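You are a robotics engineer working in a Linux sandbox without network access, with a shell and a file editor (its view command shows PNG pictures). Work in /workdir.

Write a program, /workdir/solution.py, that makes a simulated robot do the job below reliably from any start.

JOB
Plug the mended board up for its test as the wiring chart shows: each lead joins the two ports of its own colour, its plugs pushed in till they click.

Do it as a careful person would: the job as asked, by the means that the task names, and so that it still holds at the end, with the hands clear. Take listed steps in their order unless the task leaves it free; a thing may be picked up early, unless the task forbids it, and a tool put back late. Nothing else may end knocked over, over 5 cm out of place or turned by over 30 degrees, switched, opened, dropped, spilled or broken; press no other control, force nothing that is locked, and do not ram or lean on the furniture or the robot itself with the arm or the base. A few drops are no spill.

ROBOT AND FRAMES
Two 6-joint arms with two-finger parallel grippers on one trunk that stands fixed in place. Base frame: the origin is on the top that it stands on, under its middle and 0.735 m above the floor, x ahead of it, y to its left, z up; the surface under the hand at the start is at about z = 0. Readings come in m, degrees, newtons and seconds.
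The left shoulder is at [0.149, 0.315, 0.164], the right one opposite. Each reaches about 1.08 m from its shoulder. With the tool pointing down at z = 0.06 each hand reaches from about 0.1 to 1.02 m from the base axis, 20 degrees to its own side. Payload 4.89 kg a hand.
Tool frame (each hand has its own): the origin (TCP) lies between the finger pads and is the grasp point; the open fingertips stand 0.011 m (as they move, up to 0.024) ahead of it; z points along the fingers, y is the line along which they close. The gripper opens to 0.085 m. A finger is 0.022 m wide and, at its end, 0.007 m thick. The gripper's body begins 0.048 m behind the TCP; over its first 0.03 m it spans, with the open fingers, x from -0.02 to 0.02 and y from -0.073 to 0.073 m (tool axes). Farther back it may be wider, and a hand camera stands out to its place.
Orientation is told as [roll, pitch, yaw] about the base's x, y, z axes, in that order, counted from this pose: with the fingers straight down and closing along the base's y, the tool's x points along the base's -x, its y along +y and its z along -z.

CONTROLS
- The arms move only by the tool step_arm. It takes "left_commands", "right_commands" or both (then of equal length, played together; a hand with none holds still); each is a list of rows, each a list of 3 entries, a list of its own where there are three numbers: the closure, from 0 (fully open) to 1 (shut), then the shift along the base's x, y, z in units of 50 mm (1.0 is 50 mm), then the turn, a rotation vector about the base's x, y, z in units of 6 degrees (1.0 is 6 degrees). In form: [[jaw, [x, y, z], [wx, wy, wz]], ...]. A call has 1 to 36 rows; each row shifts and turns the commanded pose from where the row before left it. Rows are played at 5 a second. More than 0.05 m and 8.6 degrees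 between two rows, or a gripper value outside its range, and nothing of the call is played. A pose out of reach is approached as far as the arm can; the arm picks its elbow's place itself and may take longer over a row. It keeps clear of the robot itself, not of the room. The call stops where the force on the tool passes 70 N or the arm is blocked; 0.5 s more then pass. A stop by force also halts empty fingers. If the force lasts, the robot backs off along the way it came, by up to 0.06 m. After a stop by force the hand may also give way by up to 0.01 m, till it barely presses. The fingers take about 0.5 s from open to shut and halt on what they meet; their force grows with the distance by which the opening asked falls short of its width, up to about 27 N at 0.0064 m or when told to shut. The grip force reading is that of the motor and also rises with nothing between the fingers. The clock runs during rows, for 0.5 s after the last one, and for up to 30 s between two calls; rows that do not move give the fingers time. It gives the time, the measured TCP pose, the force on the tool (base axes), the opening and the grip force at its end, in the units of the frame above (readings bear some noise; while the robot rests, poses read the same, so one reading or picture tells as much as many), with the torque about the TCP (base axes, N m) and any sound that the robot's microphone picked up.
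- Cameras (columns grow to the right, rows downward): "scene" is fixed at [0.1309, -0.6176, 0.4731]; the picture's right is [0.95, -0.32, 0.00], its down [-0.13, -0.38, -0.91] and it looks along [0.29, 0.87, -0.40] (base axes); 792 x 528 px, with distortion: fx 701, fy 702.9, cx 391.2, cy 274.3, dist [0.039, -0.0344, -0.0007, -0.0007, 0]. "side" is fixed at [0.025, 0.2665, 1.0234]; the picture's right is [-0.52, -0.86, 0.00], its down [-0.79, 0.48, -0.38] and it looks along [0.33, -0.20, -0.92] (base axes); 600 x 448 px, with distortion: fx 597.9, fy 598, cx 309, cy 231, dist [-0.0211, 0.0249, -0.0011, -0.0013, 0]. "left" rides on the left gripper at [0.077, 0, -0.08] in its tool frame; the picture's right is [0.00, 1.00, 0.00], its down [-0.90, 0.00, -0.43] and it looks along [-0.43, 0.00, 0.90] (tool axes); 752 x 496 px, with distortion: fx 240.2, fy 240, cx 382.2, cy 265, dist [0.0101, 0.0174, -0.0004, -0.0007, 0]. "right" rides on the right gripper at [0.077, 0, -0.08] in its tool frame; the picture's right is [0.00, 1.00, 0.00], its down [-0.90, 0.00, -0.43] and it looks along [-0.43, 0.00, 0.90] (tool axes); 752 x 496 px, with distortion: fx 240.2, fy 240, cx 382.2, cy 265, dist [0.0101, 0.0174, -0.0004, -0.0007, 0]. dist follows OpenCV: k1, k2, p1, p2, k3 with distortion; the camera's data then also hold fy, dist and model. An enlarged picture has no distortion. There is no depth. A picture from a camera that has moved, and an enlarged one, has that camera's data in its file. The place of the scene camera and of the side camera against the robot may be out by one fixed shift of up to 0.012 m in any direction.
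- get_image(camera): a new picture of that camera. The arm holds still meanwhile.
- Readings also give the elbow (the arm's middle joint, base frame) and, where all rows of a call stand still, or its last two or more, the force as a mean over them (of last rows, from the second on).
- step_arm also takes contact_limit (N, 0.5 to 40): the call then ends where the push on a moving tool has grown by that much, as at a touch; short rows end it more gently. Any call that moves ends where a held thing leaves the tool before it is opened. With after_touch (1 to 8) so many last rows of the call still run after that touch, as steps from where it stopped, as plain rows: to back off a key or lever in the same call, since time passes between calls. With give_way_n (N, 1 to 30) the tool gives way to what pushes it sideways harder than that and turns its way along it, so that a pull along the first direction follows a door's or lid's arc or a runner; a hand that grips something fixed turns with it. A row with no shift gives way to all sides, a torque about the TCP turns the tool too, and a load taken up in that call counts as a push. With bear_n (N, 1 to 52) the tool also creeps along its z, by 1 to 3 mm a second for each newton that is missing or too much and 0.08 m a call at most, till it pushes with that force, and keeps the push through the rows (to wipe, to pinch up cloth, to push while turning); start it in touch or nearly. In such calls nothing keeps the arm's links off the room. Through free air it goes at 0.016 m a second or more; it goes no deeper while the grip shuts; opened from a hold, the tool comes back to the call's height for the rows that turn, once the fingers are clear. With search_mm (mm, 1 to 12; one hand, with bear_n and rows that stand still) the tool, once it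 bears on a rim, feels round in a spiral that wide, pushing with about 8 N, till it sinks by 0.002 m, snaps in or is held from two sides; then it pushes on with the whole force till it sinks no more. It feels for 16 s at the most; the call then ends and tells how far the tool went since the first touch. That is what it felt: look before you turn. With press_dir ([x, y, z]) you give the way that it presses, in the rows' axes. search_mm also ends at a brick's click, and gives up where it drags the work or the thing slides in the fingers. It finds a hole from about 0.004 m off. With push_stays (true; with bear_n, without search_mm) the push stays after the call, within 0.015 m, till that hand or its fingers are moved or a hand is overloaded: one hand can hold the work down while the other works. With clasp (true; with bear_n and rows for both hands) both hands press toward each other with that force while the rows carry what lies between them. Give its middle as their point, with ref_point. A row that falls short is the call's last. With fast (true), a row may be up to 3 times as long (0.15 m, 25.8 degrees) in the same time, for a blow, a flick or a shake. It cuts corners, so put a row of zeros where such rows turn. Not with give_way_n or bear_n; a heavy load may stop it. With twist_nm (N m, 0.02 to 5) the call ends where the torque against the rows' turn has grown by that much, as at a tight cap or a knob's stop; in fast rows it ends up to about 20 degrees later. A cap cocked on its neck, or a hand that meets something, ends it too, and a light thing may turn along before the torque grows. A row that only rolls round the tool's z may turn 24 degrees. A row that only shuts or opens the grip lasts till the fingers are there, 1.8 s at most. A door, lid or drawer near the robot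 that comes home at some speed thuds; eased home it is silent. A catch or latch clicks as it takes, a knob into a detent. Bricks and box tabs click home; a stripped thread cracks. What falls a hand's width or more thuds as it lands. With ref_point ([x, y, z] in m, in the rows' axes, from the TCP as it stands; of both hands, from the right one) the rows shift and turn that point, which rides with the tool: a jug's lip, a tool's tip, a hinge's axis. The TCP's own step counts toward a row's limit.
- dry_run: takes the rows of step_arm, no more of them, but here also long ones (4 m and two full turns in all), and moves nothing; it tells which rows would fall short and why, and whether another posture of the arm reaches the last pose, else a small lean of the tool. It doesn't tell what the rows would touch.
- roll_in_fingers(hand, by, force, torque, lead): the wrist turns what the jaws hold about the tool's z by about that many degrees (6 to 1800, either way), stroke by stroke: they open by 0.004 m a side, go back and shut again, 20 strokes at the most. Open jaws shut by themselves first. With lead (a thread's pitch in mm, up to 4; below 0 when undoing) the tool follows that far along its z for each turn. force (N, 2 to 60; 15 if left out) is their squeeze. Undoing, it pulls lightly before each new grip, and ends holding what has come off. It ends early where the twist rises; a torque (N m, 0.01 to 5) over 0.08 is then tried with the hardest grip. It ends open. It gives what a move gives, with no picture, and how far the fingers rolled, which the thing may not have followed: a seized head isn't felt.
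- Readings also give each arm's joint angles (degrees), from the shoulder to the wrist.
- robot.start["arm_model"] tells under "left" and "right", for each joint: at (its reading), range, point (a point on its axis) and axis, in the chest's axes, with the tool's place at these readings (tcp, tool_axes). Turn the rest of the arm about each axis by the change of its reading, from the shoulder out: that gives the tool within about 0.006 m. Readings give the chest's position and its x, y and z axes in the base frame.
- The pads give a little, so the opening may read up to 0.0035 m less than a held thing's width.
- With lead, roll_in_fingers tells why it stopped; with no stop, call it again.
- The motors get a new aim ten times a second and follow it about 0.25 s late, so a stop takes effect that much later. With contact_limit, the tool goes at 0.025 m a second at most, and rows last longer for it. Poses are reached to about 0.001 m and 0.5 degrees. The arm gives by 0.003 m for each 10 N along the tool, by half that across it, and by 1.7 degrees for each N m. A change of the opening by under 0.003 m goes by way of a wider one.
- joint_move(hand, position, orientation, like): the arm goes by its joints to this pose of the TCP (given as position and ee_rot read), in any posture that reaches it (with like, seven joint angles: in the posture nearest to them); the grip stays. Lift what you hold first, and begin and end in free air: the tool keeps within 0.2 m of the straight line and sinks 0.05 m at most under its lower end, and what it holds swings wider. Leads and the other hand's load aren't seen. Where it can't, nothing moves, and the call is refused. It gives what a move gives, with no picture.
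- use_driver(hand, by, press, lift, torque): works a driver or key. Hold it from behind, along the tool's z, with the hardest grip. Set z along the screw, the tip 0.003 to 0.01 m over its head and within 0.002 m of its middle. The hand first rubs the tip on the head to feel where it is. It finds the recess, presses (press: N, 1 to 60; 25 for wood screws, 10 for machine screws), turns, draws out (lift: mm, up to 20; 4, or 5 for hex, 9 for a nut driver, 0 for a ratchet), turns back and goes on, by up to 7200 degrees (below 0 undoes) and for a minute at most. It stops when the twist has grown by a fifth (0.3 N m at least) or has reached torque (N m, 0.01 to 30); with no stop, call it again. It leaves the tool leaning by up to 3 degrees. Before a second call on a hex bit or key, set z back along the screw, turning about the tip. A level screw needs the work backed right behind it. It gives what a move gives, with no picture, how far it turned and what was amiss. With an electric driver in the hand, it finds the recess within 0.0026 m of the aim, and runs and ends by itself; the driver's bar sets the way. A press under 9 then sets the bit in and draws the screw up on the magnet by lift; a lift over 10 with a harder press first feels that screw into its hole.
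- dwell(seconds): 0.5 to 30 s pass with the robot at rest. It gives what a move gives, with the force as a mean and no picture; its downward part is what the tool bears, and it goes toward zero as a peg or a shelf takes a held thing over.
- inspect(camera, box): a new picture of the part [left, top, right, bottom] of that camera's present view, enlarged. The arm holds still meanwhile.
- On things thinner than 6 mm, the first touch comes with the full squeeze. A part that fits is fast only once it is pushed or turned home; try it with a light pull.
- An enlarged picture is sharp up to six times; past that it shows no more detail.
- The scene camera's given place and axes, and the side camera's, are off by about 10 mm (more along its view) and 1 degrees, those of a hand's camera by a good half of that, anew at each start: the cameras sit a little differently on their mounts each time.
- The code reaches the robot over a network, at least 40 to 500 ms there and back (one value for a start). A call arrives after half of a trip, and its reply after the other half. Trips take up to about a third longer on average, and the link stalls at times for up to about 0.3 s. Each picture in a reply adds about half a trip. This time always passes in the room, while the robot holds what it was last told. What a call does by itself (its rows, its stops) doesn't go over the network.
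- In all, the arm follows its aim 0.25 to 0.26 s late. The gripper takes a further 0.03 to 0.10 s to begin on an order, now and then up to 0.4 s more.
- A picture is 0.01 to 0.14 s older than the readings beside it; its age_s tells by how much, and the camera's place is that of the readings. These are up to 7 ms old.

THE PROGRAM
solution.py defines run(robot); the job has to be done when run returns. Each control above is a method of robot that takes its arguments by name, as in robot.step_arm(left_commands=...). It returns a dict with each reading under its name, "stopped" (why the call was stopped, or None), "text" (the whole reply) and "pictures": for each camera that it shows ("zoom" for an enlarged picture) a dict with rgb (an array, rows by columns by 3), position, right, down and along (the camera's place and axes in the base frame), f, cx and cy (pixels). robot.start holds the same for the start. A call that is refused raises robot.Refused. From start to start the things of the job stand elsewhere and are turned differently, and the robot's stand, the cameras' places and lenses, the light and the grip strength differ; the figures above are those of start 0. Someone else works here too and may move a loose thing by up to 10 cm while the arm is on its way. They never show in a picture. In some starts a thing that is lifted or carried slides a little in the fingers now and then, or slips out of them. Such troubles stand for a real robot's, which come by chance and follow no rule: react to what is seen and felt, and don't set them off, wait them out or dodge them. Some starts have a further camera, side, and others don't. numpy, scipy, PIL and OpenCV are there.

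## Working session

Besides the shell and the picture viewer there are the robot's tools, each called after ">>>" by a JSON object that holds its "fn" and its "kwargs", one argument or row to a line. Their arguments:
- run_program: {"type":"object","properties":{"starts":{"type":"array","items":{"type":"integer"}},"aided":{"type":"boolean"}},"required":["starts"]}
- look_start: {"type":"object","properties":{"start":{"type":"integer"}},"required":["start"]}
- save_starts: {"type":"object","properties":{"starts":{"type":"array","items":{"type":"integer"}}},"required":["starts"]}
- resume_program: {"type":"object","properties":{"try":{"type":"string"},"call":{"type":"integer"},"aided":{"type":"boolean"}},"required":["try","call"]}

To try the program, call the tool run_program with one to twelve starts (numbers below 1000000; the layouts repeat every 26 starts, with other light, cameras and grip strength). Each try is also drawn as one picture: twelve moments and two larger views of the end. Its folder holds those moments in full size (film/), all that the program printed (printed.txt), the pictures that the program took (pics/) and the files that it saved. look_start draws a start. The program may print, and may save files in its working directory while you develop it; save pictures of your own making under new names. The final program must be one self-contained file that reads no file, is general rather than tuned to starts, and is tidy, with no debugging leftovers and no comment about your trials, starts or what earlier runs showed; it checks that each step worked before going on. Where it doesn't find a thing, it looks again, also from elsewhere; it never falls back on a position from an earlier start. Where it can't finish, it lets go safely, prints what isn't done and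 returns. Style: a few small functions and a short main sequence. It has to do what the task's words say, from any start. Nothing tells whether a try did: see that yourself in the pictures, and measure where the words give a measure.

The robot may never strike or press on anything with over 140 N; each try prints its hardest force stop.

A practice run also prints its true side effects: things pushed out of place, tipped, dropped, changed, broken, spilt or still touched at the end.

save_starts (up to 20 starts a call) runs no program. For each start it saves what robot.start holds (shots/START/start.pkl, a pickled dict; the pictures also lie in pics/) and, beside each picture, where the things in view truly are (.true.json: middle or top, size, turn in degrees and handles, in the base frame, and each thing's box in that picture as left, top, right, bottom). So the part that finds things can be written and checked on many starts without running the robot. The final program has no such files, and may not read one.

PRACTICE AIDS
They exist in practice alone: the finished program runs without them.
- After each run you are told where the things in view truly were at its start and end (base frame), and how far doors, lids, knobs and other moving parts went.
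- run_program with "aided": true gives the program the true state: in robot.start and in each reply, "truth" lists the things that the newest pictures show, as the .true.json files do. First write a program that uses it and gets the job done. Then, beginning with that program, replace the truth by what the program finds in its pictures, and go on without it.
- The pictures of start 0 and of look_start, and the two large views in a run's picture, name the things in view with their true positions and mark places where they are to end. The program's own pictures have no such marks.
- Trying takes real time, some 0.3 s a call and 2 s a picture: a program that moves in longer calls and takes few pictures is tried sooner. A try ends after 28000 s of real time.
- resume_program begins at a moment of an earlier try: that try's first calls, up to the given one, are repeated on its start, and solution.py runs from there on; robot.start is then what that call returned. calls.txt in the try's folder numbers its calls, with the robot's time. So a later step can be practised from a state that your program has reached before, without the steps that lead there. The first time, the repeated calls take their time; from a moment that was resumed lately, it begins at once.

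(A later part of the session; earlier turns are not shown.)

View /workdir/dev/chk9382.png

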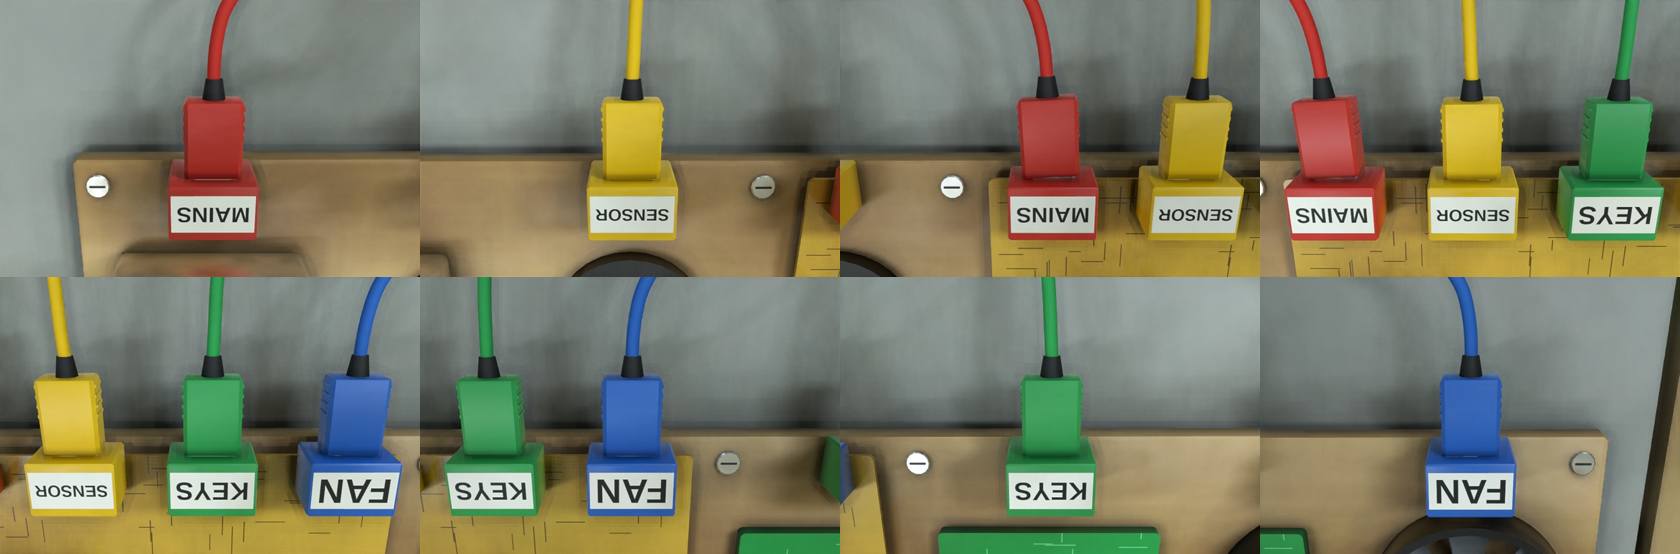

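```bash
cd /workdir; cat solution.py
```

```text
"""Plugs four coloured leads into the test board, each between the two ports of its own colour.

The left arm does the work. Its camera first finds the ports and, from several sides, its own place on the hand.
Loose plugs are moved out of the way before a lead is laid over their place. Lengths are in m, angles in degrees.
"""
from collections import Counter, defaultdict, namedtuple
from itertools import combinations, permutations, product

import cv2
import numpy as np
from scipy.ndimage import gaussian_filter1d, map_coordinates, maximum_filter
from scipy.optimize import least_squares
from scipy.spatial.transform import Rotation

MM = 0.001
X, Y, Z = np.eye(3)

# Each lead's hue, the spread of that hue and its least saturation, in the order in which the leads are plugged in.
COLOURS = {"yellow": (49, 10, 0.56), "red": (1, 16, 0.38), "green": (138, 28, 0.27), "blue": (221, 22, 0.33)}

# Sizes of a port (the white label on its top, its slot), of a plug and of a lead.
LABEL_Z, LABEL_BACK, LABEL_HALF, SLOT_Z = 0.044, 0.0100, (0.0061, 0.0130), 0.0325
PLUG_Z, PLUG_NOSE = 0.006, 0.011
TIP_WIDTH_MM = {"yellow": 9.2, "red": 11.6, "green": 14.0, "blue": 7.0}
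LOOP_DEPTH, SLACK_REACH = 0.175, 0.25

# The hand, and its opening when shut on a cable, on a plug, and on a plug that lies flat.
FULL_OPENING, FINGER_HALF, FINGER_LENGTH = 0.085, 0.011, 0.0242
CABLE_WIDTHS, PLUG_WIDTHS, FLAT_WIDTHS = (0.0012, 0.0075), (0.0105, 0.022), (0.0165, 0.0191)
NARROW_RELEASE, WIDE_RELEASE = 0.027, 0.046
USUAL_HOLD, LEAN = np.array([0.005, 0, -0.020]), 25
BASE_ROOM, TRUNK_ROOM, CARRY_Z = 0.275, 0.14, 0.076
IDLE_HAND = np.array([0.35, -0.4, 0.36])

# Where the hand goes to look: for the board (base frame), at it (side, yaw, pitch, roll), for plugs (board frame).
OVERVIEWS = [(0.36, 0.2, 0.25), (0.33, 0.15, 0.33), (0.40, 0.28, 0.30), (0.36, 0.2, 0.25)]
BOARD_VIEWS = [(0, 45, 0, 0), (0, 0, -22, 0), (-0.03, -45, 0, 0), (-0.05, 0, 0, 25), (0, 0, 20, 0), (0.05, 0, 0, -25),
               (0.15, 0, 0, 0), (-0.15, 0, 0, 0)]
LOOKOUTS = [(0.04, 0, 0.27), (0.07, -0.12, 0.22), (0.02, 0.12, 0.22), (0.12, -0.03, 0.25)]

# How the hand turns (yaw, pitch, roll) to bend a lead that keeps its plug on its side, and how it then lays it down.
KINK_BENDS, KINK_YAWS = [(0, 60, 0), (-235, 0, 0), (235, 0, 0)], [-100, 100, -100, 0, 100]

# How many grips in a row may miss and how often a lead is taken at most, and how often all ports are checked.
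MOST_MISSES, MOST_TURNS, MOST_ROUNDS = 6, 24, 6

Plug = namedtuple("Plug", "colour middle yaw score")
Grip = namedtuple("Grip", "along side height opening lean", defaults=[0])
Hold = namedtuple("Hold", "offset lean")
Spot = namedtuple("Spot", "middle cost")
Table = namedtuple("Table", "plugs corner maps")
Effort = namedtuple("Effort", "turns misses")

# Grips in mm from a plug's middle, on its body or on the cable behind it, and how little each kind is liked.
GRIPS = [Grip(*grip) for grip in [*product((-5, -3, -10), (0, -3, 3), (0, 4), (34, 27)),
                                  *product((-32, -42), range(-8, 9), [0], (20, 14))]]
ALONG_COST, OPENING_COST = {-5: 0, -3: 6, -10: 12, -32: 110, -42: 120}, {34: 0, 27: 7, 20: 0, 14: 10}
SEATED_GRIP, STACKED_HEIGHT = Grip(-5, 0, 0, 27), 14


def turn(yaw=0.0, pitch=0.0, roll=0.0):
    return Rotation.from_euler("xyz", [roll, pitch, yaw], degrees=True)


def grid(*ranges):
    return np.stack(np.meshgrid(*ranges, indexing="ij"), -1).reshape(-1, len(ranges)).astype(float)


def apart(a, b):
    """Horizontal distance between points."""
    return np.linalg.norm(np.asarray(a)[..., :2] - np.asarray(b)[..., :2], axis=-1)


# ---------------------------------------------------------------- pictures

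class View:
    """A picture of the hand camera. `mount` is the camera's shift and turn against its nominal place."""

    def __init__(self, picture, mount, gains=1):
        self.picture, self.rgb = picture, np.float32(picture["rgb"] * gains)
        self.set_mount(mount)

    def set_mount(self, mount):
        p = self.picture
        axes = Rotation.from_matrix(np.array([p["right"], p["down"], p["along"]]).T)
        self.origin = p["position"] + axes.apply(mount[:3])
        self.axes = (axes * Rotation.from_rotvec(mount[3:])).as_matrix()
        return self

    def project(self, points):
        p = self.picture
        local = (np.asarray(points) - self.origin) @ self.axes
        x, y = np.moveaxis(local[..., :2] / np.maximum(local[..., 2:], MM), -1, 0)
        k1, k2, p1, p2, k3 = p.get("dist", np.zeros(5))
        r = np.minimum(x * x + y * y, 6.0)
        gain = 1 + r * (k1 + r * (k2 + r * k3))
        x, y = x * gain + 2 * p1 * x * y + p2 * (r + 2 * x * x), y * gain + 2 * p2 * x * y + p1 * (r + 2 * y * y)
        return np.stack([p["cx"] + p["f"] * x, p["cy"] + p.get("fy", p["f"]) * y], -1)

    def sample(self, image, points):
        return sample(image, self.project(points)[..., ::-1])

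    def from_above(self, corner, size, z):
        """The level plane at height z as a picture of one pixel a millimetre; rows run along x, columns along y."""
        points = grid(corner[0] + np.arange(size[0]) * MM, corner[1] + np.arange(size[1]) * MM, [z])
        pixels = self.project(points).reshape(*size, 2).astype(np.float32)
        return cv2.remap(self.rgb, pixels, None, cv2.INTER_LINEAR)


def sample(image, places):
    return map_coordinates(image, np.moveaxis(places, -1, 0), order=1)


def white_balance(picture):
    """The gains that make the table, which fills the upper middle of the picture, a middle grey."""
    rows, columns, _ = picture["rgb"].shape
    return 125 / np.maximum(np.median(picture["rgb"][:rows // 3, columns // 4:-columns // 4], (0, 1)), 1)


def colour_mask(rgb, colour, enough=1.0):
    """Where the picture has this colour; a saturation of `enough` will do even if the colour's least is higher."""
    middle, spread, least = COLOURS[colour]
    hue, saturation, value = cv2.split(cv2.cvtColor(rgb, cv2.COLOR_RGB2HSV))
    right_hue = abs((hue - middle + 180) % 360 - 180) < spread
    return np.float32(right_hue & (saturation > min(least, enough)) & (value > 25))


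def without_large_areas(mask):
    return mask * (1 - cv2.dilate(cv2.erode(mask, np.ones((38, 38))), np.ones((70, 70))))


def colour_maps(view, corner, size):
    """A map of each lead's colour on the table."""
    top = view.from_above(corner, size, 4 * MM)
    return {colour: without_large_areas(colour_mask(top, colour, 0.32)) for colour in COLOURS}


def box_mean(image, rows, columns):
    """Mean of the image over a range of row and column offsets from each pixel."""
    n = max(map(abs, rows + columns))
    kernel = np.zeros((2 * n + 1, 2 * n + 1), np.float32)
    kernel[n + rows[0]:n + rows[1] + 1, n + columns[0]:n + columns[1] + 1] = 1
    return cv2.filter2D(image, -1, kernel / kernel.sum())


def steepest_rise(view, image, points, way, reach):
    """How far along `way` from the points the image rises most steeply, and its rise there per 0.1 mm."""
    shifts = np.arange(-reach, reach + 1e-9, 0.1 * MM)
    profile = view.sample(image, points + shifts[:, None, None] * way).mean(1)
    rise = gaussian_filter1d(profile, 3, order=1, mode="nearest")
    return shifts[rise.argmax()], rise.max()


# ---------------------------------------------------------------- finding the ports

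def find_labels(view, corner=(0.2, -0.45), size=(480, 1250)):
    """White port labels as (colour, middle), the clearest first."""
    top = view.from_above(corner, size, LABEL_Z)
    white = top.min(2) / max(np.percentile(view.rgb.min(2), 60), 1)
    label = box_mean(white, (-6, 6), (-13, 13))
    around = [box_mean(white, *box) for box in
              (((-6, 6), (15, 18)), ((-6, 6), (-18, -15)), ((-11, -8), (-13, 13)), ((8, 10), (-13, 13)))]
    contrast = (label - np.mean(around, 0)) * (label > 1.1 * np.max(around, 0)) * (np.min(around, 0) > 0.01)
    peaks = np.argwhere((contrast == maximum_filter(contrast, 21)) & (contrast > 0.3))
    front = box_mean(top, (-12, -8), (-11, 11))
    masks = {colour: colour_mask(front, colour) for colour in COLOURS}
    return [(colour, np.r_[corner + at * MM, LABEL_Z]) for at in sorted(peaks, key=lambda at: -contrast[tuple(at)])
            for colour in COLOURS if masks[colour][tuple(at)]]


def find_label_row(view):
    """The labels of all ports, two of each colour in one row, from right to left; None if they aren't all seen."""
    labels = find_labels(view)
    for (_, a), (_, b) in combinations(labels, 2):
        row = [(colour, p) for colour, p in labels if abs(np.cross(b - a, p - a)[2]) < 4 * MM * apart(a, b)]
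        row = [label for colour in COLOURS for label in [label for label in row if label[0] == colour][:2]]
        if len(row) == 2 * len(COLOURS):
            return sorted(row, key=lambda label: label[1][1])
    return None


def label_middle(view, guess):
    """The exact middle of a label from its four edges, or None where it isn't seen well."""
    white, middle = view.rgb.min(2), guess.copy()
    for axis, other, half, length in ((X, Y, *LABEL_HALF), (Y, X, *LABEL_HALF[::-1])):
        line = middle + np.linspace(-0.8, 0.8, 21)[:, None] * length * other
        near, rise = steepest_rise(view, white, line - half * axis, axis, 2 * MM)
        far, fall = steepest_rise(view, white, line + half * axis, -axis, 2 * MM)
        if min(rise, fall) < 1 or abs(near + far) > 1.5 * MM:
            return None
        middle += (near - far) / 2 * axis
    return middle


def fit_mount(sightings, mount, labels):
    """Camera mount and label places that best explain the sightings (view, label index, pixel), and the misses."""
    def unpack(q):
        return q[:6], np.c_[q[6:].reshape(-1, 2), labels[:, 2]]

    def misses(q):
        new_mount, places = unpack(q)
        for view in {view for view, _, _ in sightings}:
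            view.set_mount(new_mount)
        return np.r_[np.ravel([view.project(places[i]) - pixel for view, i, pixel in sightings]),
                     10 * (places - labels).ravel()]

    fit = least_squares(misses, np.r_[mount, labels[:, :2].ravel()], loss="soft_l1", f_scale=0.3, x_scale=MM)
    return *unpack(fit.x), abs(misses(fit.x)[:2 * len(sightings)])


def calibrate(views, row):
    """Camera mount and label places from views of the board; None if the views don't agree."""
    colours, labels = [colour for colour, _ in row], np.array([place for _, place in row])
    corner, size = labels.min(0)[:2] - 0.06, (np.ptp(labels, axis=0)[:2] / MM + 120).astype(int)
    sightings = [(view, i, view.project(seen)) for view in views for colour, seen in find_labels(view, corner, size)
                 for i, place in enumerate(labels)
                 if colour == colours[i] and apart(seen, place) < 0.03 and apart(seen, view.origin) < view.origin[2]]
    if len(sightings) < 16:
        return None
    mount, _, _ = fit_mount(sightings, np.zeros(6), labels)
    row = find_label_row(views[0].set_mount(mount))
    if row is None:
        return None
    labels = np.array([place for _, place in row])
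    for _ in range(2):
        sightings = [(view, i, view.project(seen)) for view in views for i, place in enumerate(labels)
                     if (seen := label_middle(view.set_mount(mount), place)) is not None]
        if len(sightings) < 20:
            return None
        mount, labels, misses = fit_mount(sightings, mount, labels)
    return (mount, labels) if np.median(misses) < 0.4 else None


# ---------------------------------------------------------------- finding the plugs

# A plug's plan in mm, along it (toward the tip) and across it, from its middle.
PLUG_INSIDE = grid(np.linspace(-11, 9.5, 6), np.linspace(-7.5, 7.5, 4))
PLUG_OUTSIDE = np.r_[grid(np.linspace(-10.5, 9, 6), [-11, 11]), grid([-14.5, 13], np.linspace(-7, 7, 4))]
PLUG_TIP, PLUG_BOOT = grid([13.5, 15, 16.5], [-2, 0, 2]), grid([-17.5, -16.5, -15.5], [-1, 0, 1])
PLUG_CABLE = grid([-26, -24, -22], [-1, 0, 1])


def laid_out(points, poses):
    """Points of a plug's plan for each of the poses (row, column, yaw)."""
    turned = np.exp(1j * np.radians(poses[:, 2:])) * (points[:, 0] + 1j * points[:, 1])
    return poses[:, None, :2] + np.stack([turned.real, turned.imag], -1)


def find_plugs(view, colours, corner, size):
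    """Plugs lying on the table: a coloured body with a bright tip before it and a dark boot behind it."""
    top, found = view.from_above(corner, size, PLUG_Z), []
    light = top.min(2) / max(np.median(top.min(2)[top.min(2) > 0]) if top.any() else 1, 1)
    for colour in colours:
        mask = without_large_areas(colour_mask(top, colour))
        soft = cv2.GaussianBlur(mask, None, 1.5)

        def score(poses):
            inside, outside, cable, tip, boot = (sample(image, laid_out(points, poses)).mean(1) for image, points in (
                (soft, PLUG_INSIDE), (soft, PLUG_OUTSIDE), (soft, PLUG_CABLE), (light, PLUG_TIP), (light, PLUG_BOOT)))
            return inside - 0.6 * outside + 0.15 * cable + 0.4 * np.clip(tip - boot, -1, 1)

        cores = 2 * np.argwhere(box_mean(mask, (-5, 5), (-5, 5))[::2, ::2] > 0.6)
        poses = np.array([[*core, yaw] for core in cores for yaw in range(-180, 180, 12)], float).reshape(-1, 3)
        scores = score(poses)
        while len(poses) and scores.max() > 0.7:
            best = poses[scores.argmax()]
            for scale in (1, 0.5, 0.25):
                near = best + scale * grid(range(-2, 3), range(-2, 3), range(-8, 9, 2))
                best = near[score(near).argmax()]
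            middle, yaw = np.r_[corner + best[:2] * MM, PLUG_Z], (best[2] + 180) % 360 - 180
            found.append(Plug(colour, middle, yaw, score(best[None])[0]))
            scores[apart(poses, best) < 16] = 0
    return sorted(found, key=lambda plug: -plug.score)


def held_pose(view, colour, position, rotation):
    """Middle (tool axes, from the TCP) and nose-down pitch of the held plug, and how many edges bear that out."""
    tint, light = (cv2.GaussianBlur(image / max(np.percentile(image[100:400, 270:480], 97), 20), None, 2)
                   for image in (colour_mask(view.rgb, colour) * np.ptp(view.rgb, axis=2), view.rgb.min(2)))
    edges = [(tint, (-19.1, 0, 2), -X), (tint, (-12.5, 0, 2.9), Z), (tint, (10.5, 0, 5.8), -X),
             (light, (19.3, 0, 1.9), -X)]
    for side in (-1, 1):
        edges += [(tint, (-12.3, 6 * side, -5.7), Z), (tint, (9, 8.95 * side, 4.5), -side * Y),
                  (light, (17.5, TIP_WIDTH_MM[colour] / 2 * side, 2), -side * Y)]

    def placed(poses, point):
        """A point of the plug (mm) in the base frame, for poses (x, y, z in mm, pitch) against the tool."""
        pitch = Rotation.from_rotvec(poses[..., 3:] * Y, degrees=True)
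        return position + rotation.apply(poses[..., :3] + pitch.apply(point)) * MM

    sight = rotation.inv().apply(position - view.origin) + USUAL_HOLD
    sight /= np.linalg.norm(sight)
    poses = np.r_[USUAL_HOLD / MM, 0] + grid(np.arange(-13, 13, 0.7), range(-12, 13, 4), range(-45, 46, 3)) @ [
< truncated lines 294-568 >


def landing_spot(arm, board, table, colour, goal):
    """A place for the free plug of a hoisted lead, with a clear strip from there to the held plug's goal."""
    def cost(spots, crowding):
        return (4 * np.maximum(abs(apart(spots, goal) - 0.23) - 0.02, 0) + 2 * np.maximum((spots - goal)[:, 0], 0)
                - 0.3 * abs(spots - goal)[:, 1] + 2 * crowding(spots)
                + sum(crowding(spots + share * (goal - spots)) for share in (0.15, 0.3, 0.5, 0.7)))

    return best_spot(arm, board, table, colour, cost)


def stuck_port(board, table, effort):
    """The plugged port of a lead whose other plug isn't seen or can't be taken, if there is one."""
    for port in board.ports:
        unseen = all(plug.colour != port.colour for plug in table.plugs)
        if (port.plugged and board.free_ports(port.colour) and effort.turns[port.colour] < MOST_TURNS
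                and (unseen or len(effort.misses[port.colour]) >= MOST_MISSES)):
            return port
    return None


def next_step(arm, board, table, effort):
    """The plug to take next and its port (None if it is only to be moved aside); None if nothing can be done."""
    def urgency(plug):
        setbacks = len(effort.misses[plug.colour]) // MOST_MISSES
        return setbacks, len(board.free_ports(plug.colour)), len(earlier(plug.colour))

    def movable(plug):
        return effort.turns[plug.colour] < MOST_TURNS / 2 and len(effort.misses[plug.colour]) < MOST_MISSES

    if port := stuck_port(board, table, effort):
        return Plug(port.colour, port.seat, port.yaw, 1), port
    todo = [plug for plug in table.plugs if effort.turns[plug.colour] < MOST_TURNS]
    if not todo:
        return None
    ports = board.free_ports(min(todo, key=urgency).colour)
    plug, port = min((plug for plug in todo if plug.colour == ports[0].colour),
                     key=lambda plug: abs(plug.middle - ports[0].seat)[1]), ports[0]
    in_way = [other for other in todo if board.loose(plug.colour) and movable(other) and any(
        board.free_ports(colour) and board.under_lead(colour, other.middle, 0.018) for colour in earlier(other.colour))]
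    awkward = [other for other in partners(table, plug) if movable(other) and not tangled(table, plug)
               and (board.before([port], other.middle, 0.07, 0.035) or apart(other.middle, arm.base) < BASE_ROOM)]
    if in_way or awkward:
        port, plug = None, min(in_way or awkward, key=lambda plug: (
            -len(earlier(plug.colour)), parking_spot(arm, board, table, plug).cost))
    own = [plug] + partners(table, plug)
    return own[len(effort.misses[plug.colour]) // 2 % len(own)], port


# ---------------------------------------------------------------- handling a plug

def on_body(grip):
    return grip.along * MM > -PLUG_NOSE


def choose_grip(view, board, plug, misses):
    """The grip, on the plug or else on its cable, whose fingers come down clearest, and unlike those that missed.

    A plug under another lead is drawn out by its cable. After every other miss the grip leans, which suits a plug
    whose cable holds its tail up.
    """
    def places(points):
        return laid_out(points, np.array([[70, 70, plug.yaw]]))[0]

    corner = plug.middle[:2] - 0.07
    maps = colour_maps(view, corner, (140, 140))
    body = places(np.array([[-15, -11.5], [-15, 11.5], [13, 11.5], [13, -11.5]]))[:, ::-1].round().astype(np.int32)
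    things = cv2.fillConvexPoly(np.max(list(maps.values()), 0), body, 0)
    thick = cv2.dilate(cv2.erode(things, np.ones((9, 9))), np.ones((15, 15)))
    top, near = places(grid(range(-10, 10), range(-6, 7))), places(grid(range(-30, 8), range(-13, 14)))
    covered = sum(sample(maps[colour], near if board.loose(plug.colour) and not board.free_ports(colour) else top).sum()
                  for colour in COLOURS if colour != plug.colour)

    def cost(grip):
        plan = grid(range(-12, 13), np.arange(-grip.opening / 2 - 14, grip.opening / 2 + 15))
        plan = plan[abs(plan[:, 1]) > 5.5]
        high, low, pads = (places(points + grip[:2]) for points in (
            plan, plan[abs(plan[:, 1]) < grip.opening / 2 + 8], grid(range(-4, 5, 2), [-1, 0, 1])))
        blocked = board.blocks(np.c_[corner + high * MM, np.zeros(len(high))])
        return (ALONG_COST[grip.along] + abs(grip.side) + OPENING_COST[grip.opening] + 8 * grip.height
                + 300 * (1 - sample(maps[plug.colour], pads).mean()) + 4 * covered * on_body(grip)
                + sample(things, low).sum() * (0.25 if grip.height else 1)
                + 2 * sample(thick, low).sum() + 0.1 * sample(thick, high).sum() + 5 * blocked.sum()
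                + 30 * sum((grip.along == other.along) + (grip[:4] == other[:4]) for other in misses if other))

    return min(GRIPS, key=cost)._replace(lean=LEAN * (len(misses) % 2))


def choose_pose(arm, plug, grip):
    """The tool's pose for a grip if the arm reaches that, else one that leans, turns the long way round or is askew."""
    spins, leans = (0, -np.copysign(360, plug.yaw)), (grip.lean, LEAN - grip.lean, -LEAN)
    for skew, spin, lean in product((0, 25, -25), spins, leans):
        angles = np.array([plug.yaw + spin + skew, lean, 0])
        pads = plug.middle + turn(plug.yaw).apply([grip.along, grip.side, grip.height - 4.7]) * MM
        edge = np.sign(lean) * FINGER_HALF * X
        position = pads + turn(angles[0]).apply(edge / 4) + turn(*angles).apply(FINGER_LENGTH * Z - edge)
        if abs(angles[0]) < 250 and arm.reaches(position, angles) and arm.reaches(position + 0.05 * Z, angles):
            return position, angles
    return None


def grasp(arm, plug, grip):
    """Comes down round a plug or its cable and shuts the fingers; gives the hold, or None with the hand empty."""
    pose = choose_pose(arm, plug, grip)
    if pose is None:
        return None
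    position, angles = pose
    arm.jaw = 1 - grip.opening * MM / FULL_OPENING
    if arm.move(position + 0.04 * Z, angles):
        arm.lower(position)
    if np.linalg.norm(arm.position - position) < 0.007:
        arm.shut()
        along, _, height = turn(*arm.angles).inv().apply(plug.middle - arm.position)
        if arm.holds(*(PLUG_WIDTHS if on_body(grip) else CABLE_WIDTHS)):
            return Hold(np.array([along, 0, max(height, -FINGER_LENGTH)]), angles[1])
    return let_go(arm, grip.opening * MM)


def let_go(arm, opening):
    arm.open_to(opening)
    arm.move(arm.aim[0] + 0.05 * Z, step=0.02)


def take(arm, board, table, plug, misses):
    """Looks at a loose plug from near by and picks it up; gives the hold, or None with the hand empty."""
    arm.move(arm.off_base(plug.middle + [0.06, 0, 0.104]), (0, 0, 0), rest=2)
    view = arm.look_at(plug.middle, 2.4)
    seen = [other for other in find_plugs(view, [plug.colour], plug.middle[:2] - 0.06, (120, 120))
            if apart(other.middle, plug.middle) < 0.015]
    grip = seen and choose_grip(view, board, seen[0], misses)
    misses.append(grip)
    may_hide_another = len(table.plugs) < sum(not port.plugged for port in board.ports)
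    hold = grip and (may_hide_another and grasp(arm, seen[0], grip._replace(height=STACKED_HEIGHT))
                     or grasp(arm, seen[0], grip))
    if hold and not (arm.lift(CARRY_Z) and arm.holds()):
        return let_go(arm, WIDE_RELEASE)
    return hold


def unplug(arm, port, out=0):
    """Pulls the plug out of a port; gives the hold, or None with the hand empty."""
    arm.move(port.seat + 0.085 * Z, (port.yaw, 0, 0))
    hold = grasp(arm, Plug(port.colour, port.before_seat(out), port.yaw, 1), SEATED_GRIP)
    if not hold:
        return None
    port.plugged = False
    if not (arm.move(arm.aim[0] - 0.02 * port.inward, step=0.005) and arm.holds()):
        return let_go(arm, NARROW_RELEASE)
    arm.heard_pop = False
    return hold


def carry(arm, hold, middle, yaw, **options):
    """Brings the held plug, level, to a place; tells whether it got there and is still held."""
    angles = np.clip(yaw, -100, 100), hold.lean, 0
    position = middle - turn(*angles).apply(hold.offset)
    return arm.holds() and arm.move(position, angles, 0.02, **options) and arm.holds()


def hoist(arm, hold, landing, goal):
    """Lifts the whole lead clear of all others and trails it down again, its free plug first, at `landing`."""
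    way = (goal - landing) * (X + Y)
    yaw = np.degrees(np.arctan2(way[1], way[0]))
    arm.move(arm.off_base(arm.aim[0] * (X + Y) - turn(arm.aim[1][0]).apply(0.03 * X)) + 0.39 * Z, step=0.02)
    return all(carry(arm, hold, arm.off_base(landing + share * way) + height * Z, yaw, rest=rest)
               for share, height, rest in ((0.15, 0.36, 6), (0.2, 0.29, 0), (0.75, 0.19, 0), (1, 0.05, 0)))


def lay_down(arm, hold, spot, yaw=0):
    """Lays the held plug down at the spot, or as near to it as the hand gets."""
    hold = hold._replace(lean=np.clip(hold.lean, 0, LEAN))
    arm.move(np.maximum(arm.aim[0], [-1, -1, CARRY_Z]), (arm.aim[1][0], hold.lean, 0), step=0.02)
    carry(arm, hold, spot + 0.04 * Z, yaw)
    if arm.holds():
        arm.lower(arm.aim[0] * (X + Y) + (PLUG_Z + MM - turn(*arm.angles).apply(hold.offset)[2]) * Z)
    let_go(arm, WIDE_RELEASE)


def work_kink_out(arm, board, hold, port, tries):
    """Bends a half plugged lead in the air and lays it down anew, each time otherwise, so that its plug lies flat."""
    over = arm.off_base(np.mean([other.front for other in board.ports if other.colour == port.colour], 0)) + 0.24 * Z
    for angles in ((0, 0, 0), KINK_BENDS[tries % len(KINK_BENDS)], (0, 0, 0)):
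        arm.move(over, angles, step=0.02)
    lay_down(arm, hold, arm.off_base(port.front - 0.03 * port.inward), KINK_YAWS[tries % len(KINK_YAWS)])


def fits_port(arm, hold):
    """Whether the plug is held so that it can be pushed home without the fingers meeting the port."""
    finger_edge = np.array([[FINGER_HALF, 0, -FINGER_LENGTH], [FINGER_HALF, 0, -0.006]])
    ahead = turn(0, hold.lean).apply(finger_edge - hold.offset)[:, 0].max()
    return arm.holds(*FLAT_WIDTHS) and -20 < hold.lean < 32 and -0.003 < ahead < PLUG_NOSE - MM


def measure_hold(arm, colour):
    """The hold as the camera sees it, with the lean that leaves the plug a little nose-up; None if it isn't clear."""
    rotation = turn(*arm.angles)
    view = arm.look_at(arm.position + rotation.apply([0.004, 0, -0.018]), 4)
    offset, pitch, edges = held_pose(view, colour, arm.position, rotation)
    return Hold(offset, -pitch - 2) if edges >= 7 else None


def plug_in(arm, hold, port):
    """Lines the held plug up with the port and feels it in till it clicks. Gives the hold if it didn't go in."""
    for _ in range(3):
        if not carry(arm, hold, port.before_seat(0.02), port.yaw, rest=1):
            break
        measured = measure_hold(arm, port.colour)
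        hold = measured or hold
        if not (measured and fits_port(arm, hold) and carry(arm, hold, port.before_seat(0.0115), port.yaw, rest=1)):
            break
        arm.play(arm.still(3), bear_n=16, search_mm=5, press_dir=list(port.inward))
        short = (port.seat - arm.position - turn(*arm.angles).apply(hold.offset)) @ port.inward
        if "snap" in arm.text and short < 2.5 * MM:
            port.plugged = True
            return let_go(arm, NARROW_RELEASE)
    else:
        carry(arm, hold, port.before_seat(0.02), port.yaw)
    return hold


# ---------------------------------------------------------------- the job

def deliver(arm, board, table, plug, hold, port, effort):
    """Puts the held plug into its port, or aside if it has none; if it doesn't go in, lays it down for a new grip."""
    loose, tries = board.loose(plug.colour), len(effort.misses[plug.colour])
    on_side = arm.holds(*PLUG_WIDTHS) and not arm.holds(*FLAT_WIDTHS)
    if port and on_side and not loose and tries > 1:
        return work_kink_out(arm, board, hold, port, effort.turns[plug.colour])
    goal = port.front if port and not (loose and on_side) else parking_spot(arm, board, table, plug).middle
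    hoisted = loose and (tries > 2 or not partners(table, plug) or port and tangled(table, plug))
    if hoisted:
        hoist(arm, hold, landing_spot(arm, board, table, plug.colour, goal).middle, goal)
    if port and fits_port(arm, hold) and carry(arm, hold, goal + 0.05 * Z, port.yaw):
        hold = plug_in(arm, hold, port)
    if hold:
        lay_down(arm, hold, goal, arm.aim[1][0] if hoisted and not port else 0)


def check_ports(arm, board):
    """Looks at each port from above and seats anew a plug that stands out; tells whether all plugs were home."""
    arm.heard_pop, home = False, []
    for port in sorted(board.ports, key=lambda port: port.seat[1]):
        arm.move(port.seat + 0.04 * port.inward + 0.085 * Z, (port.yaw, 0, 0), rest=2)
        out = plug_stands_out(arm.look_at(port.seat, 4), port)
        port.plugged = out is not None and out < 0.9 * MM
        home.append(port.plugged)
        hold = out is not None and not port.plugged and unplug(arm, port, out)
        if hold and (hold := plug_in(arm, hold, port)):
            lay_down(arm, hold, port.front)
    return all(home)


def plug_up(arm, board, effort):
    """Plugs in one plug after another, moving aside those that lie in the way, till a plug is heard to come out."""
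    while not arm.heard_pop and not all(port.plugged for port in board.ports):
        table = survey(arm, board, sum(map(len, effort.misses.values())))
        step = next_step(arm, board, table, effort)
        if step is None:
            return
        plug, port = step
        effort.turns[plug.colour] += 1
        hold = unplug(arm, port) if port and port.plugged else take(arm, board, table, plug, effort.misses[plug.colour])
        if hold:
            deliver(arm, board, table, plug, hold, port, effort)
            if port is None or port.plugged:
                effort.misses[plug.colour].clear()


def do_job(arm, other):
    """Gives the colours of the leads that aren't plugged in at both ends."""
    other.lift(IDLE_HAND[2])
    other.move(IDLE_HAND)
    board, effort = find_board(arm), Effort(Counter(), defaultdict(list))
    if board is None:
        print("The ports weren't found.")
        return list(COLOURS)
    for _ in range(MOST_ROUNDS):
        plug_up(arm, board, effort)
        if check_ports(arm, board):
            break
    arm.move(board.point(*LOOKOUTS[0]), (0, 0, 0))
    return board.open_colours()


def run(robot):
    arm = Arm(robot, "left")
    try:
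        undone = do_job(arm, Arm(robot, "right"))
    except robot.Refused as refusal:
        if arm.holds():
            arm.lower(arm.position * (X + Y) + (FINGER_LENGTH + 2 * MM) * Z)
        let_go(arm, NARROW_RELEASE)
        print(f"Not done: the leads aren't all plugged in and checked, as the robot refused a call: {refusal}")
        return
    if undone:
        print(f"Not done: these leads aren't plugged in at both ends: {', '.join(undone)}.")
    else:
        print("All four leads are plugged in.")
```

```bash
cd /workdir; head -40 runs/051_start9367/calls.txt | cut -c1-200; python3 - <<'E'
import glob,re
for d in sorted(glob.glob('runs/05[123]_*')):
    L=[l.split() for l in open(d+'/calls.txt') if l.strip() and l.split()[0].isdigit()]
    s=''
    for l in L:
        n=l[3]
        s+={'get_image':'G','inspect':'i','step_arm':'.','dry_run':'d'}.get(n,'?')
    print(d[5:], re.sub(r'[.d]+',lambda m:str(len(m.group())),s))
E
sed -n 294,568p solution.py
```

```text
1 0.8 s step_arm
2 4.2 s step_arm
3 7.4 s step_arm
4 7.5 s get_image
5 10.5 s step_arm
6 10.6 s get_image
7 13.3 s step_arm
8 13.4 s get_image
9 16.1 s step_arm
10 16.1 s get_image
11 18.8 s step_arm
12 18.9 s get_image
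13 21.0 s step_arm
14 21.0 s get_image
15 23.1 s step_arm
16 23.2 s get_image
17 25.1 s step_arm
18 25.2 s get_image
19 28.1 s step_arm
20 28.2 s get_image
21 38.5 s step_arm
22 38.6 s get_image
23 41.8 s step_arm
24 41.9 s inspect
25 42.2 s dry_run
26 42.3 s dry_run
27 43.5 s step_arm
28 46.9 s step_arm
29 49.1 s step_arm
30 50.3 s step_arm
31 51.2 s step_arm
32 54.0 s step_arm
33 57.4 s step_arm
34 59.0 s step_arm
35 60.2 s step_arm
36 62.8 s step_arm
37 62.9 s get_image
38 66.2 s step_arm
39 66.3 s inspect
40 66.7 s dry_run
051_start9360 3G1G1G1G1G1G1G1G1G1G1i13G1i12G1i8i5G1i8i5G1i8i5G1i8i5G1i20G1i9i7G1i8i5G1i8i5G1i8i5G1i8i5i1i1i1i1i1i1i1i1
051_start9361 3G1G1G1G1G1G1G1G1G1G1i12G1i12G1i13G1i8i5G1i8i5G1i8i5G1i8i5G1i13G1i8i5G1i8i5G1i8i5G1i8i5i1i1i1i1i1i1i1i1
051_start9362 3G1G1G1G1G1G1G1G1G1G1i12G1i12G1i8i5G1i8i5G1i8i5G1i8i5G1i8i5G1i8i5G1i8i5G1i8i5i1i1i1i1i1i1i1i1
051_start9363 3G1G1G1G1G1G1G1G1G1G1i12G1i12G1i8i5G1i8i5G1i8i5G1i8i5G1i8i5G1i8i5G1i8i5G1i8i5i1i1i1i1i1i1i1i1
051_start9364 3G1G1G1G1G1G1G1G1G1G1i12G1i8i5G1i8i5G1i13i5G1i8i5G1i12G1i8i5G1i8i5G1i8i5G1i8i5i1i1i1i1i1i1i1i1
051_start9365 3G1G1G1G1G1G1G1G1G1G1i12G1i12G1i8i5G1i8i5G1i8i5G1i8i5G1i12G1i8i5G1i8i5G1i8i5G1i8i5i1i1i1i1i1i1i1i1
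051_start9366 3G1G1G1G1G1G1G1G1G1G1i12G1i12G1i8i5G1i8i5G1i13G1i8i5G1i8i5G1i8i5G1i8i5G1i8i5G1i8i5i1i1i1i1i1i1i1i1
051_start9367 3G1G1G1G1G1G1G1G1G1G1i12G1i8G1i13G1i8i5G1i8i5G1i8G1i8G1i17G1i12G1i8i5G1i8i5G1i8i5G1i8i5G1i8i5G1i8i5i1i1i1i1i1i1i1i1
051_start9368 3G1G1G1G1G1G1G1G1G1G1i13G1i12G1i12G1i8i5G1i8i5G1i8i5G1i8i5G1i8i5G1i8i5G1i8i5G1i8i5i1i1i1i1i1i1i1i1
051_start9369 3G1G1G1G1G1G1G1G1G1G1i12G1i12G1i8i5G1i8i5G1i9G1i8G1i18G1i8i5G1i8i5G1i8i5G1i8i5G1i8i5G1i8i5i1i1i1i1i1i1i1i1
051_start9370 3G1G1G1G1G1G1G1G1G1G1i12G1i13G1i8i5G1i8i5G1i8i5G1i8i5G1i8i5G1i8i5G1i8i5G1i8i5i1i1i1i1i1i1i1i1
051_start9371 3G1G1G1G1G1G1G1G1G1G1i12G1i12G1i12G1i8i5G1i8i5G1i12G1i8i5G1i8i5G1i8i5G1i8i5G1i8i5G1i8i5i1i1i1i1i1i1i1i1
052_start9372 3G1G1G1G1G1G1G1G1G1G1i12G1i12G1i12G1i8i5G1i8i5G1i8i5G1i8i5G1i8i5G1i8i5G1i8i5G1i8i5i1i1i1i1i1i1i1i1
052_start9373 3G1G1G1G1G1G1G1G1G1G1i13G1i12G1i8i5G1i8i5G1i8i5G1i8i5G1i8i5G1i8i5G1i8i5G1i8i5i1i1i1i1i1i1i1i1
052_start9374 3G1G1G1G1G1G1G1G1G1G1i12G1i13G1i13i5G1i8i5G1i12G1i8i5G1i8i5G1i8i5G1i8i5G1i12G1i13i5G1i8i5i1i1i1i1i1i1i1i1
052_start9375 3G1G1G1G1G1G1G1G1G1G1i12G1i12G1i8i5G1i8i5G1i8i5G1i8i5G1i12G1i8i5G1i8i5G1i8i5G1i8i5i1i1i1i1i1i1i1i1
052_start9376 3G1G1G1G1G1G1G1G1G1G1i12G1i8i5G1i8i5G1i13i5G1i8i5G1i13G1i8i5G1i8i5G1i8i5G1i8i5i1i1i1i1i1i1i1i1
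052_start9377 3G1G1G1G1G1G1G1G1G1G1i12G1i12G1i8i5G1i8i5G1i8i5G1i8i5G1i12G1i8i5G1i8i5G1i8i5G1i8i5i1i1i1i1i1i1i1i1
052_start9378 3G1G1G1G1G1G1G1G1G1G1i12G1i13G1i8i5G1i8i5G1i12G1i8i5G1i8i5G1i8i5G1i8i5G1i8i5G1i8i5i1i1i1i1i1i1i1i1
053_start9379 3G1G1G1G1G1G1G1G1G1G1i12G1i8i5G1i8i5G1i8i5G1i8i5G1i12G1i8i5G1i8i5G1i13G1i1G1i13i5G1i8i5i1i1i1i1i1i1i1i1
053_start9380 3G1G1G1G1G1G1G1G1G1G1i12G1i8i5G1i8i5G1i12G1i13i5G1i8i5G1i13G1i8i5G1i8i5G1i8i5G1i8i5i1i1i1i1i1i1i1i1
053_start9381 3G1G1G1G1G1G1G1G1G1G1i12G1i12G1i8i5G1i8i5G1i12G1i13i5G1i8i5G1i12G1i8i5G1i8i5G1i8i5G1i8i5i1i1i1i1i1i1i1i1
053_start9382 3G1G1G1G1G1G1G1G1G1G1i12G1i12G1i8i5G1i8i5G1i8i5G1i8i5G1i8i5G1i8i5G1i8i5G1i8i5i1i1i1i1i1i1i1i1
053_start9383 3G1G1G1G1G1G1G1G1G1G1i12G1i12G1i8i5G1i8i5G1i8i5G1i8i5G1i19G1i9i7G1i8i5G1i8i5G1i8i5G1i8i5i1i1i1i1i1i1i1i1
053_start9384 3G1G1G1G1G1G1G1G1G1G1i12G1i8i5G1i8i5G1i12G1i13i5G1i8i5G1i13G1i8i5G1i8i5G1i8i5G1i8i5i1i1i1i1i1i1i1i1
053_start9385 3G1G1G1G1G1G1G1G1G1G1i12G1i13G1i8i5G1i8i5G1i13G1i13i5G1i8i5G1i8i5G1i8i5G1i8i5G1i8i5i1i1i1i1i1i1i1i1
        [*np.cross(sight, Y), 0], [sight[0], 0, sight[2], 0], [0, 0, 0, 1]]
    match = sum(side * np.minimum(view.sample(image, placed(poses, point + side * 1.2 * inward)), 0.6)
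                for image, point, inward in edges for side in (1, -1))
    pose = poses[match.argmax()]
    for reach in (2.0 * MM, 1.2 * MM):
        seen = []
        for image, point, inward in edges:
            at, way = placed(pose, point), rotation.apply(inward)
            shift, rise = steepest_rise(view, image, at[None], way, reach)
            if rise > 0.01:
                seen.append((point, 0 if inward[1] else 1, view.project(at + shift * way)))
        fit = least_squares(lambda q: [(view.project(placed(q, point)) - pixel)[axis] for point, axis, pixel in seen]
                            + list((q - np.r_[USUAL_HOLD / MM, 0]) * [0.2, 0.2, 0.2, 0.05]), pose, loss="soft_l1")
        pose = fit.x
    return pose[:3] * MM, pose[3], np.sum(abs(fit.fun[:len(seen)]) < 3)


def plug_stands_out(view, port):
    """How far the rear of the plug in this port stands out from where it is when home; None if no plug is seen."""
    tint = colour_mask(view.rgb, port.colour) * np.ptp(view.rgb, axis=2)
    tint = cv2.GaussianBlur(tint / max(np.percentile(tint, 99), 20), None, 2)
    corners = port.seat + turn(port.yaw).apply(grid([-11.5], [-7, -6, 6, 7], [-5.8])) * MM
    shift, rise = steepest_rise(view, tint, corners - 3 * MM * port.inward, port.inward, 7 * MM)
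    body = view.sample(tint, port.seat + turn(port.yaw).apply(grid([-10, -7, -4], [-6, 0, 6], [6])) * MM)
    return None if np.median(body) < 0.3 else 3 * MM - shift if rise > 0.01 else 0.0


# ---------------------------------------------------------------- the arm

class Arm:
    """One arm. Its angles are the tool's yaw (not wrapped), pitch and roll; `aim` is the pose last commanded."""

    def __init__(self, robot, hand):
        self.robot, self.hand = robot, hand
        self.base = np.array(robot.start["arm_model"][hand]["point"][0])
        self.jaw, self.mount, self.gains, self.wide, self.heard_pop = 0.0, np.zeros(6), None, None, False
        self.read(robot.start)

    def read(self, reply):
        self.text, self.width = reply["text"], reply[f"{self.hand}_gripper_width"]
        self.position, self.force = np.array(reply[f"{self.hand}_position"]), reply[f"{self.hand}_contact_force"]
        self.angles = np.array(reply[f"{self.hand}_ee_rot"], float)[::-1]
        shoulder, *_, wrist = reply[f"{self.hand}_joint angles"]
        self.angles[0] += 360 * round((wrist - shoulder - self.angles[0]) / 360)
        self.aim = self.position, self.angles

    def play(self, rows, **options):
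        reply = self.robot.step_arm(**{f"{self.hand}_commands": rows}, **options)
        self.read(reply)
        self.heard_pop |= "pop" in self.text
        return not reply["stopped"] and "out of reach" not in self.text

    def off_base(self, points, least=BASE_ROOM):
        """The points, pushed outward where they are too near the arm's own base."""
        outward = (points - self.base) * (X + Y)
        return points + outward * np.maximum(least / apart(points, self.base) - 1, 0)[..., None]

    def rows_to(self, position, angles, step, spin=7):
        """Rows from the aim to a pose, on a straight line that bends round the arm's base."""
        def shifts(count):
            least = np.linspace(*np.minimum(apart([start, position], self.base), BASE_ROOM), count + 1)
            return np.diff(self.off_base(np.linspace(start, position, count + 1), least), axis=0)

        start, old = self.aim
        count = 1 + int(max(20 * np.linalg.norm(shifts(20), axis=1).max() / step, np.linalg.norm(angles - old) / spin))
        turns = Rotation.from_euler("xyz", np.linspace(old, angles, count + 1)[:, ::-1], degrees=True)
        spins = (turns[1:] * turns[:-1].inv()).as_rotvec(degrees=True)
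        return [[self.jaw, list(shift / 0.05), list(spin / 6)] for shift, spin in zip(shifts(count), spins)]

    def still(self, count):
        return [[self.jaw, [0, 0, 0], [0, 0, 0]]] * count

    def move(self, position, angles=None, step=0.035, rest=0, **options):
        """Moves the tool to a pose; tells whether it got there."""
        goal = np.array(position, float), np.array(self.aim[1] if angles is None else angles, float)
        rows = self.rows_to(*goal, step) + self.still(rest)
        arrived = all(self.play(rows[first:first + 36], **options) for first in range(0, len(rows), 36))
        if arrived and np.linalg.norm(self.position - goal[0]) < 8 * MM:
            self.aim = goal
        return self.aim is goal

    def lift(self, height):
        return self.move(self.aim[0] + max(height - self.aim[0][2], 0) * Z, step=0.02)

    def lower(self, position):
        """Goes slowly to a place, and eases off if it touches something on the way."""
        if not self.move(position, step=0.003, contact_limit=6) or self.force[2] > 1.8:
            self.move(self.position + 2 * MM * Z)

    def open_to(self, width):
        self.jaw = 1 - width / FULL_OPENING
        return self.move(*self.aim, rest=2)

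    def shut(self):
        """Shuts the fingers slowly, as they may wedge on a cable."""
        rows = [[1 - width / FULL_OPENING, [0, 0, 0], [0, 0, 0]] for width in np.arange(self.width, 0, -0.0035)[1:7]]
        self.jaw = 1
        self.play(rows + self.still(1))

    def reaches(self, position, angles):
        rows = self.rows_to(position, angles, 0.1, 20)
        return "every row is in reach" in self.robot.dry_run(**{f"{self.hand}_commands": rows})["text"]

    def holds(self, least=1.2 * MM, most=FULL_OPENING):
        return self.jaw == 1 and "left the tool" not in self.text and least < self.width < most

    def look(self):
        """A wide picture; the first one sets the white balance."""
        picture = self.robot.get_image(camera=self.hand)["pictures"][self.hand]
        if self.gains is None:
            self.gains = white_balance(picture)
        view = View(picture, self.mount, self.gains)
        self.wide = view, self.position, turn(*self.angles)
        return view

    def look_at(self, point, zoom):
        """An enlarged picture round a point; the last wide picture tells where in the view that lies."""
        view, position, rotation = self.wide
        pixel = view.project(position + (rotation * turn(*self.angles).inv()).apply(point - self.position))
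        size = np.array(view.rgb.shape[1::-1])
        half = size / zoom / 2
        middle = np.clip(pixel, half, size - half)
        box = np.r_[middle - half, middle + half].round().astype(int).tolist()
        return View(self.robot.inspect(camera=self.hand, box=box)["pictures"]["zoom"], self.mount, self.gains)


# ---------------------------------------------------------------- the board and the table before it

class Port:
    """`seat` is where the middle of a plug is when it is home, `front` a place on the table just before that."""

    def __init__(self, colour, label, yaw):
        self.colour, self.yaw, self.inward, self.plugged = colour, yaw, turn(yaw).apply(X), False
        self.seat = np.r_[label[:2], SLOT_Z] - (LABEL_BACK + PLUG_NOSE) * self.inward
        self.front = np.r_[self.before_seat(0.04)[:2], PLUG_Z]

    def before_seat(self, distance):
        return self.seat - distance * self.inward


class Board:
    """The row of ports, the inner ones first. A place is its depth before the ports and its side from their middle."""

    def __init__(self, colours, labels):
        along = labels[-1] - labels[0]
        self.yaw = np.degrees(np.arctan2(-along[0], along[1]))
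        self.origin = labels.mean(0) * (X + Y) - turn(self.yaw).apply(LABEL_BACK * X)
        self.ports = sorted((Port(colour, label, self.yaw) for colour, label in zip(colours, labels)),
                            key=lambda port: apart(port.seat, self.origin))

    def point(self, depth, side, z):
        return self.origin + turn(self.yaw).apply([-depth, side, z])

    def place(self, points):
        return (turn(-self.yaw).apply(points - self.origin)[..., :2] * [-1, 1]).T

    def free_ports(self, colour):
        return [port for port in self.ports if port.colour == colour and not port.plugged]

    def loose(self, colour):
        """Whether neither plug of this lead is in a port."""
        return len(self.free_ports(colour)) == 2

    def open_colours(self):
        return [colour for colour in COLOURS if self.free_ports(colour)]

    def before(self, ports, points, reach, margin):
        """Whether the points lie in the strip of the table before these ports."""
        (depth, side), sides = self.place(points), [self.place(port.seat)[1] for port in ports]
        return (depth < reach + margin) & (min(sides) - margin < side) & (side < max(sides) + margin)

    def under_lead(self, colour, points, margin):
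        """Whether the points lie where this colour's lead comes to lie, or too near its ports for the fingers."""
        ports = [port for port in self.ports if port.colour == colour]
        return self.before(ports, points, LOOP_DEPTH, margin) | self.before(ports, points, 0.04, 0.038)

    def blocks(self, points):
        """Whether the points lie over the board or over a seated plug."""
        return np.any([self.place(points)[0] < MM]
                      + [self.before([port], points, 0.022, 0.01) for port in self.ports if port.plugged], 0)


def find_board(arm):
    """Finds the ports, and from views of them on all sides the camera's true mount; None if that fails."""
    for overview in OVERVIEWS:
        arm.move(overview, (0, 0, 0), rest=2)
        views = [arm.look()]
        row = find_label_row(views[0])
        if row is None:
            continue
        middle = np.mean([place for _, place in row], 0) - LABEL_BACK * X
        for side, *angles in BOARD_VIEWS:
            arm.move(middle + side * Y + turn(*angles).apply([0.005, 0, 0.11]), angles, rest=2)
            views.append(arm.look())
        if found := calibrate(views, row):
            arm.mount, labels = found
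            return Board([colour for colour, _ in row], labels)
    return None


def survey(arm, board, first):
    """The loose plugs and a map of each colour on the table. Looks from further places while a plug is missing."""
    corner = np.array([0.0, board.origin[1] - 0.45])
    depth, seen, maps = int(board.origin[0] / MM), [], None
    for lookout in np.roll(LOOKOUTS, -first, axis=0):
        arm.move(arm.off_base(board.point(*lookout)), (0, 10, 0), rest=2)
        view, plugs = arm.look(), []
        maps = maps or colour_maps(view, corner, (depth - 10, 900))
        seen += find_plugs(view, board.open_colours(), corner, (depth + 20, 900))
        for plug in sorted(seen, key=lambda plug: -plug.score):
            same = [other for other in plugs if other.colour == plug.colour]
            if (board.place(plug.middle)[0] > 0.011 and len(same) < len(board.free_ports(plug.colour))
                    and all(apart(plug.middle, other.middle) > 0.016 for other in same)):
                plugs.append(plug)
        if sum(plug.score > 0.9 for plug in plugs) == sum(not port.plugged for port in board.ports):
            break
    return Table(plugs, corner, maps)


# ---------------------------------------------------------------- what to do next

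def earlier(colour):
    return list(COLOURS)[:list(COLOURS).index(colour)]


def partners(table, plug):
    return [other for other in table.plugs if other.colour == plug.colour and other is not plug]


def tangled(table, plug):
    """Whether the plug's lead crosses another lead or itself."""
    tails = np.array([end.middle - np.linspace(0, 0.09, 19)[:, None] * turn(end.yaw).apply(X)
                      for end in [plug] + partners(table, plug)])
    _, parts = cv2.connectedComponents(cv2.dilate(np.uint8(sum(table.maps.values())), np.ones((4, 4))))
    numbers = map_coordinates(parts, (tails[:, :7, :2] - table.corner).T / MM, order=0)
    leads = {colour: np.uint8(np.isin(parts, numbers[numbers > 0]) * mask) for colour, mask in table.maps.items()}

    def reaches_into(a, b):
        outline = cv2.fillConvexPoly(0 * a, cv2.convexHull(cv2.findNonZero(b)), 1) if b.any() else b
        return (a * cv2.erode(outline, np.ones((11, 11)))).sum() > 30

    return (any(reaches_into(leads[a], leads[b]) for a, b in permutations(COLOURS, 2) if plug.colour in (a, b))
            or any(apart(tails[0][:, None], tail).min() < 0.008 for tail in tails[1:]))


def best_spot(arm, board, table, colour, cost):
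    """The place for a plug that is in easy reach, out of the other leads' way, and the best by `cost`."""
    spots = np.array([board.point(*place, PLUG_Z) for place in grid(np.arange(4, 28) / 100, np.arange(-30, 31) / 100)])
    others = cv2.GaussianBlur(np.max([table.maps[other] for other in COLOURS if other != colour], 0), None, 16)
    bad = [apart(spots, arm.base) < BASE_ROOM + 0.015, apart(spots, np.zeros(2)) < TRUNK_ROOM]
    bad += [apart(spots, plug.middle) < 0.05 for plug in table.plugs if plug.colour != colour]
    bad += [2 * board.under_lead(other, spots, 0.04) for other in COLOURS
            if other in earlier(colour) or other != colour and not board.loose(other)]
    for port in board.ports:
        if port.colour == colour and port.plugged:
            bad += [3 * (apart(spots, port.seat) > SLACK_REACH)]
        elif port.colour == colour:
            bad += [board.before([port], spots, 0.07, 0.05)]
    costs = np.sum(bad, 0) + cost(spots, lambda at: sample(others, (at[:, :2] - table.corner) / MM))
    return Spot(spots[costs.argmin()], costs.min())


def parking_spot(arm, board, table, plug):
    """A place near by with room behind it for the lead, on the plug's own side of its partner, which may follow it."""
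    def cost(spots, crowding):
        total = apart(spots, plug.middle) + sum(crowding(spots - back * X) for back in (0, 0.05, 0.1))
        total += sum(crowding((spots + plug.middle) / 2 - back * X) for back in (0, 0.08)) / 2
        for partner in partners(table, plug):
            gap = np.min([np.sign(plug.middle - partner.middle)[1] * (at - partner.middle)[:, 1]
                          for at in (spots, (spots + plug.middle) / 2)], 0)
            total += (gap < 0.02) + np.maximum(0.07 - gap, 0) + 2 * (apart(spots, partner.middle) < 0.05)
            total += 0.5 * (abs(spots - partner.middle)[:, 1] > 0.13)
        return total

    return best_spot(arm, board, table, plug.colour, cost)
```

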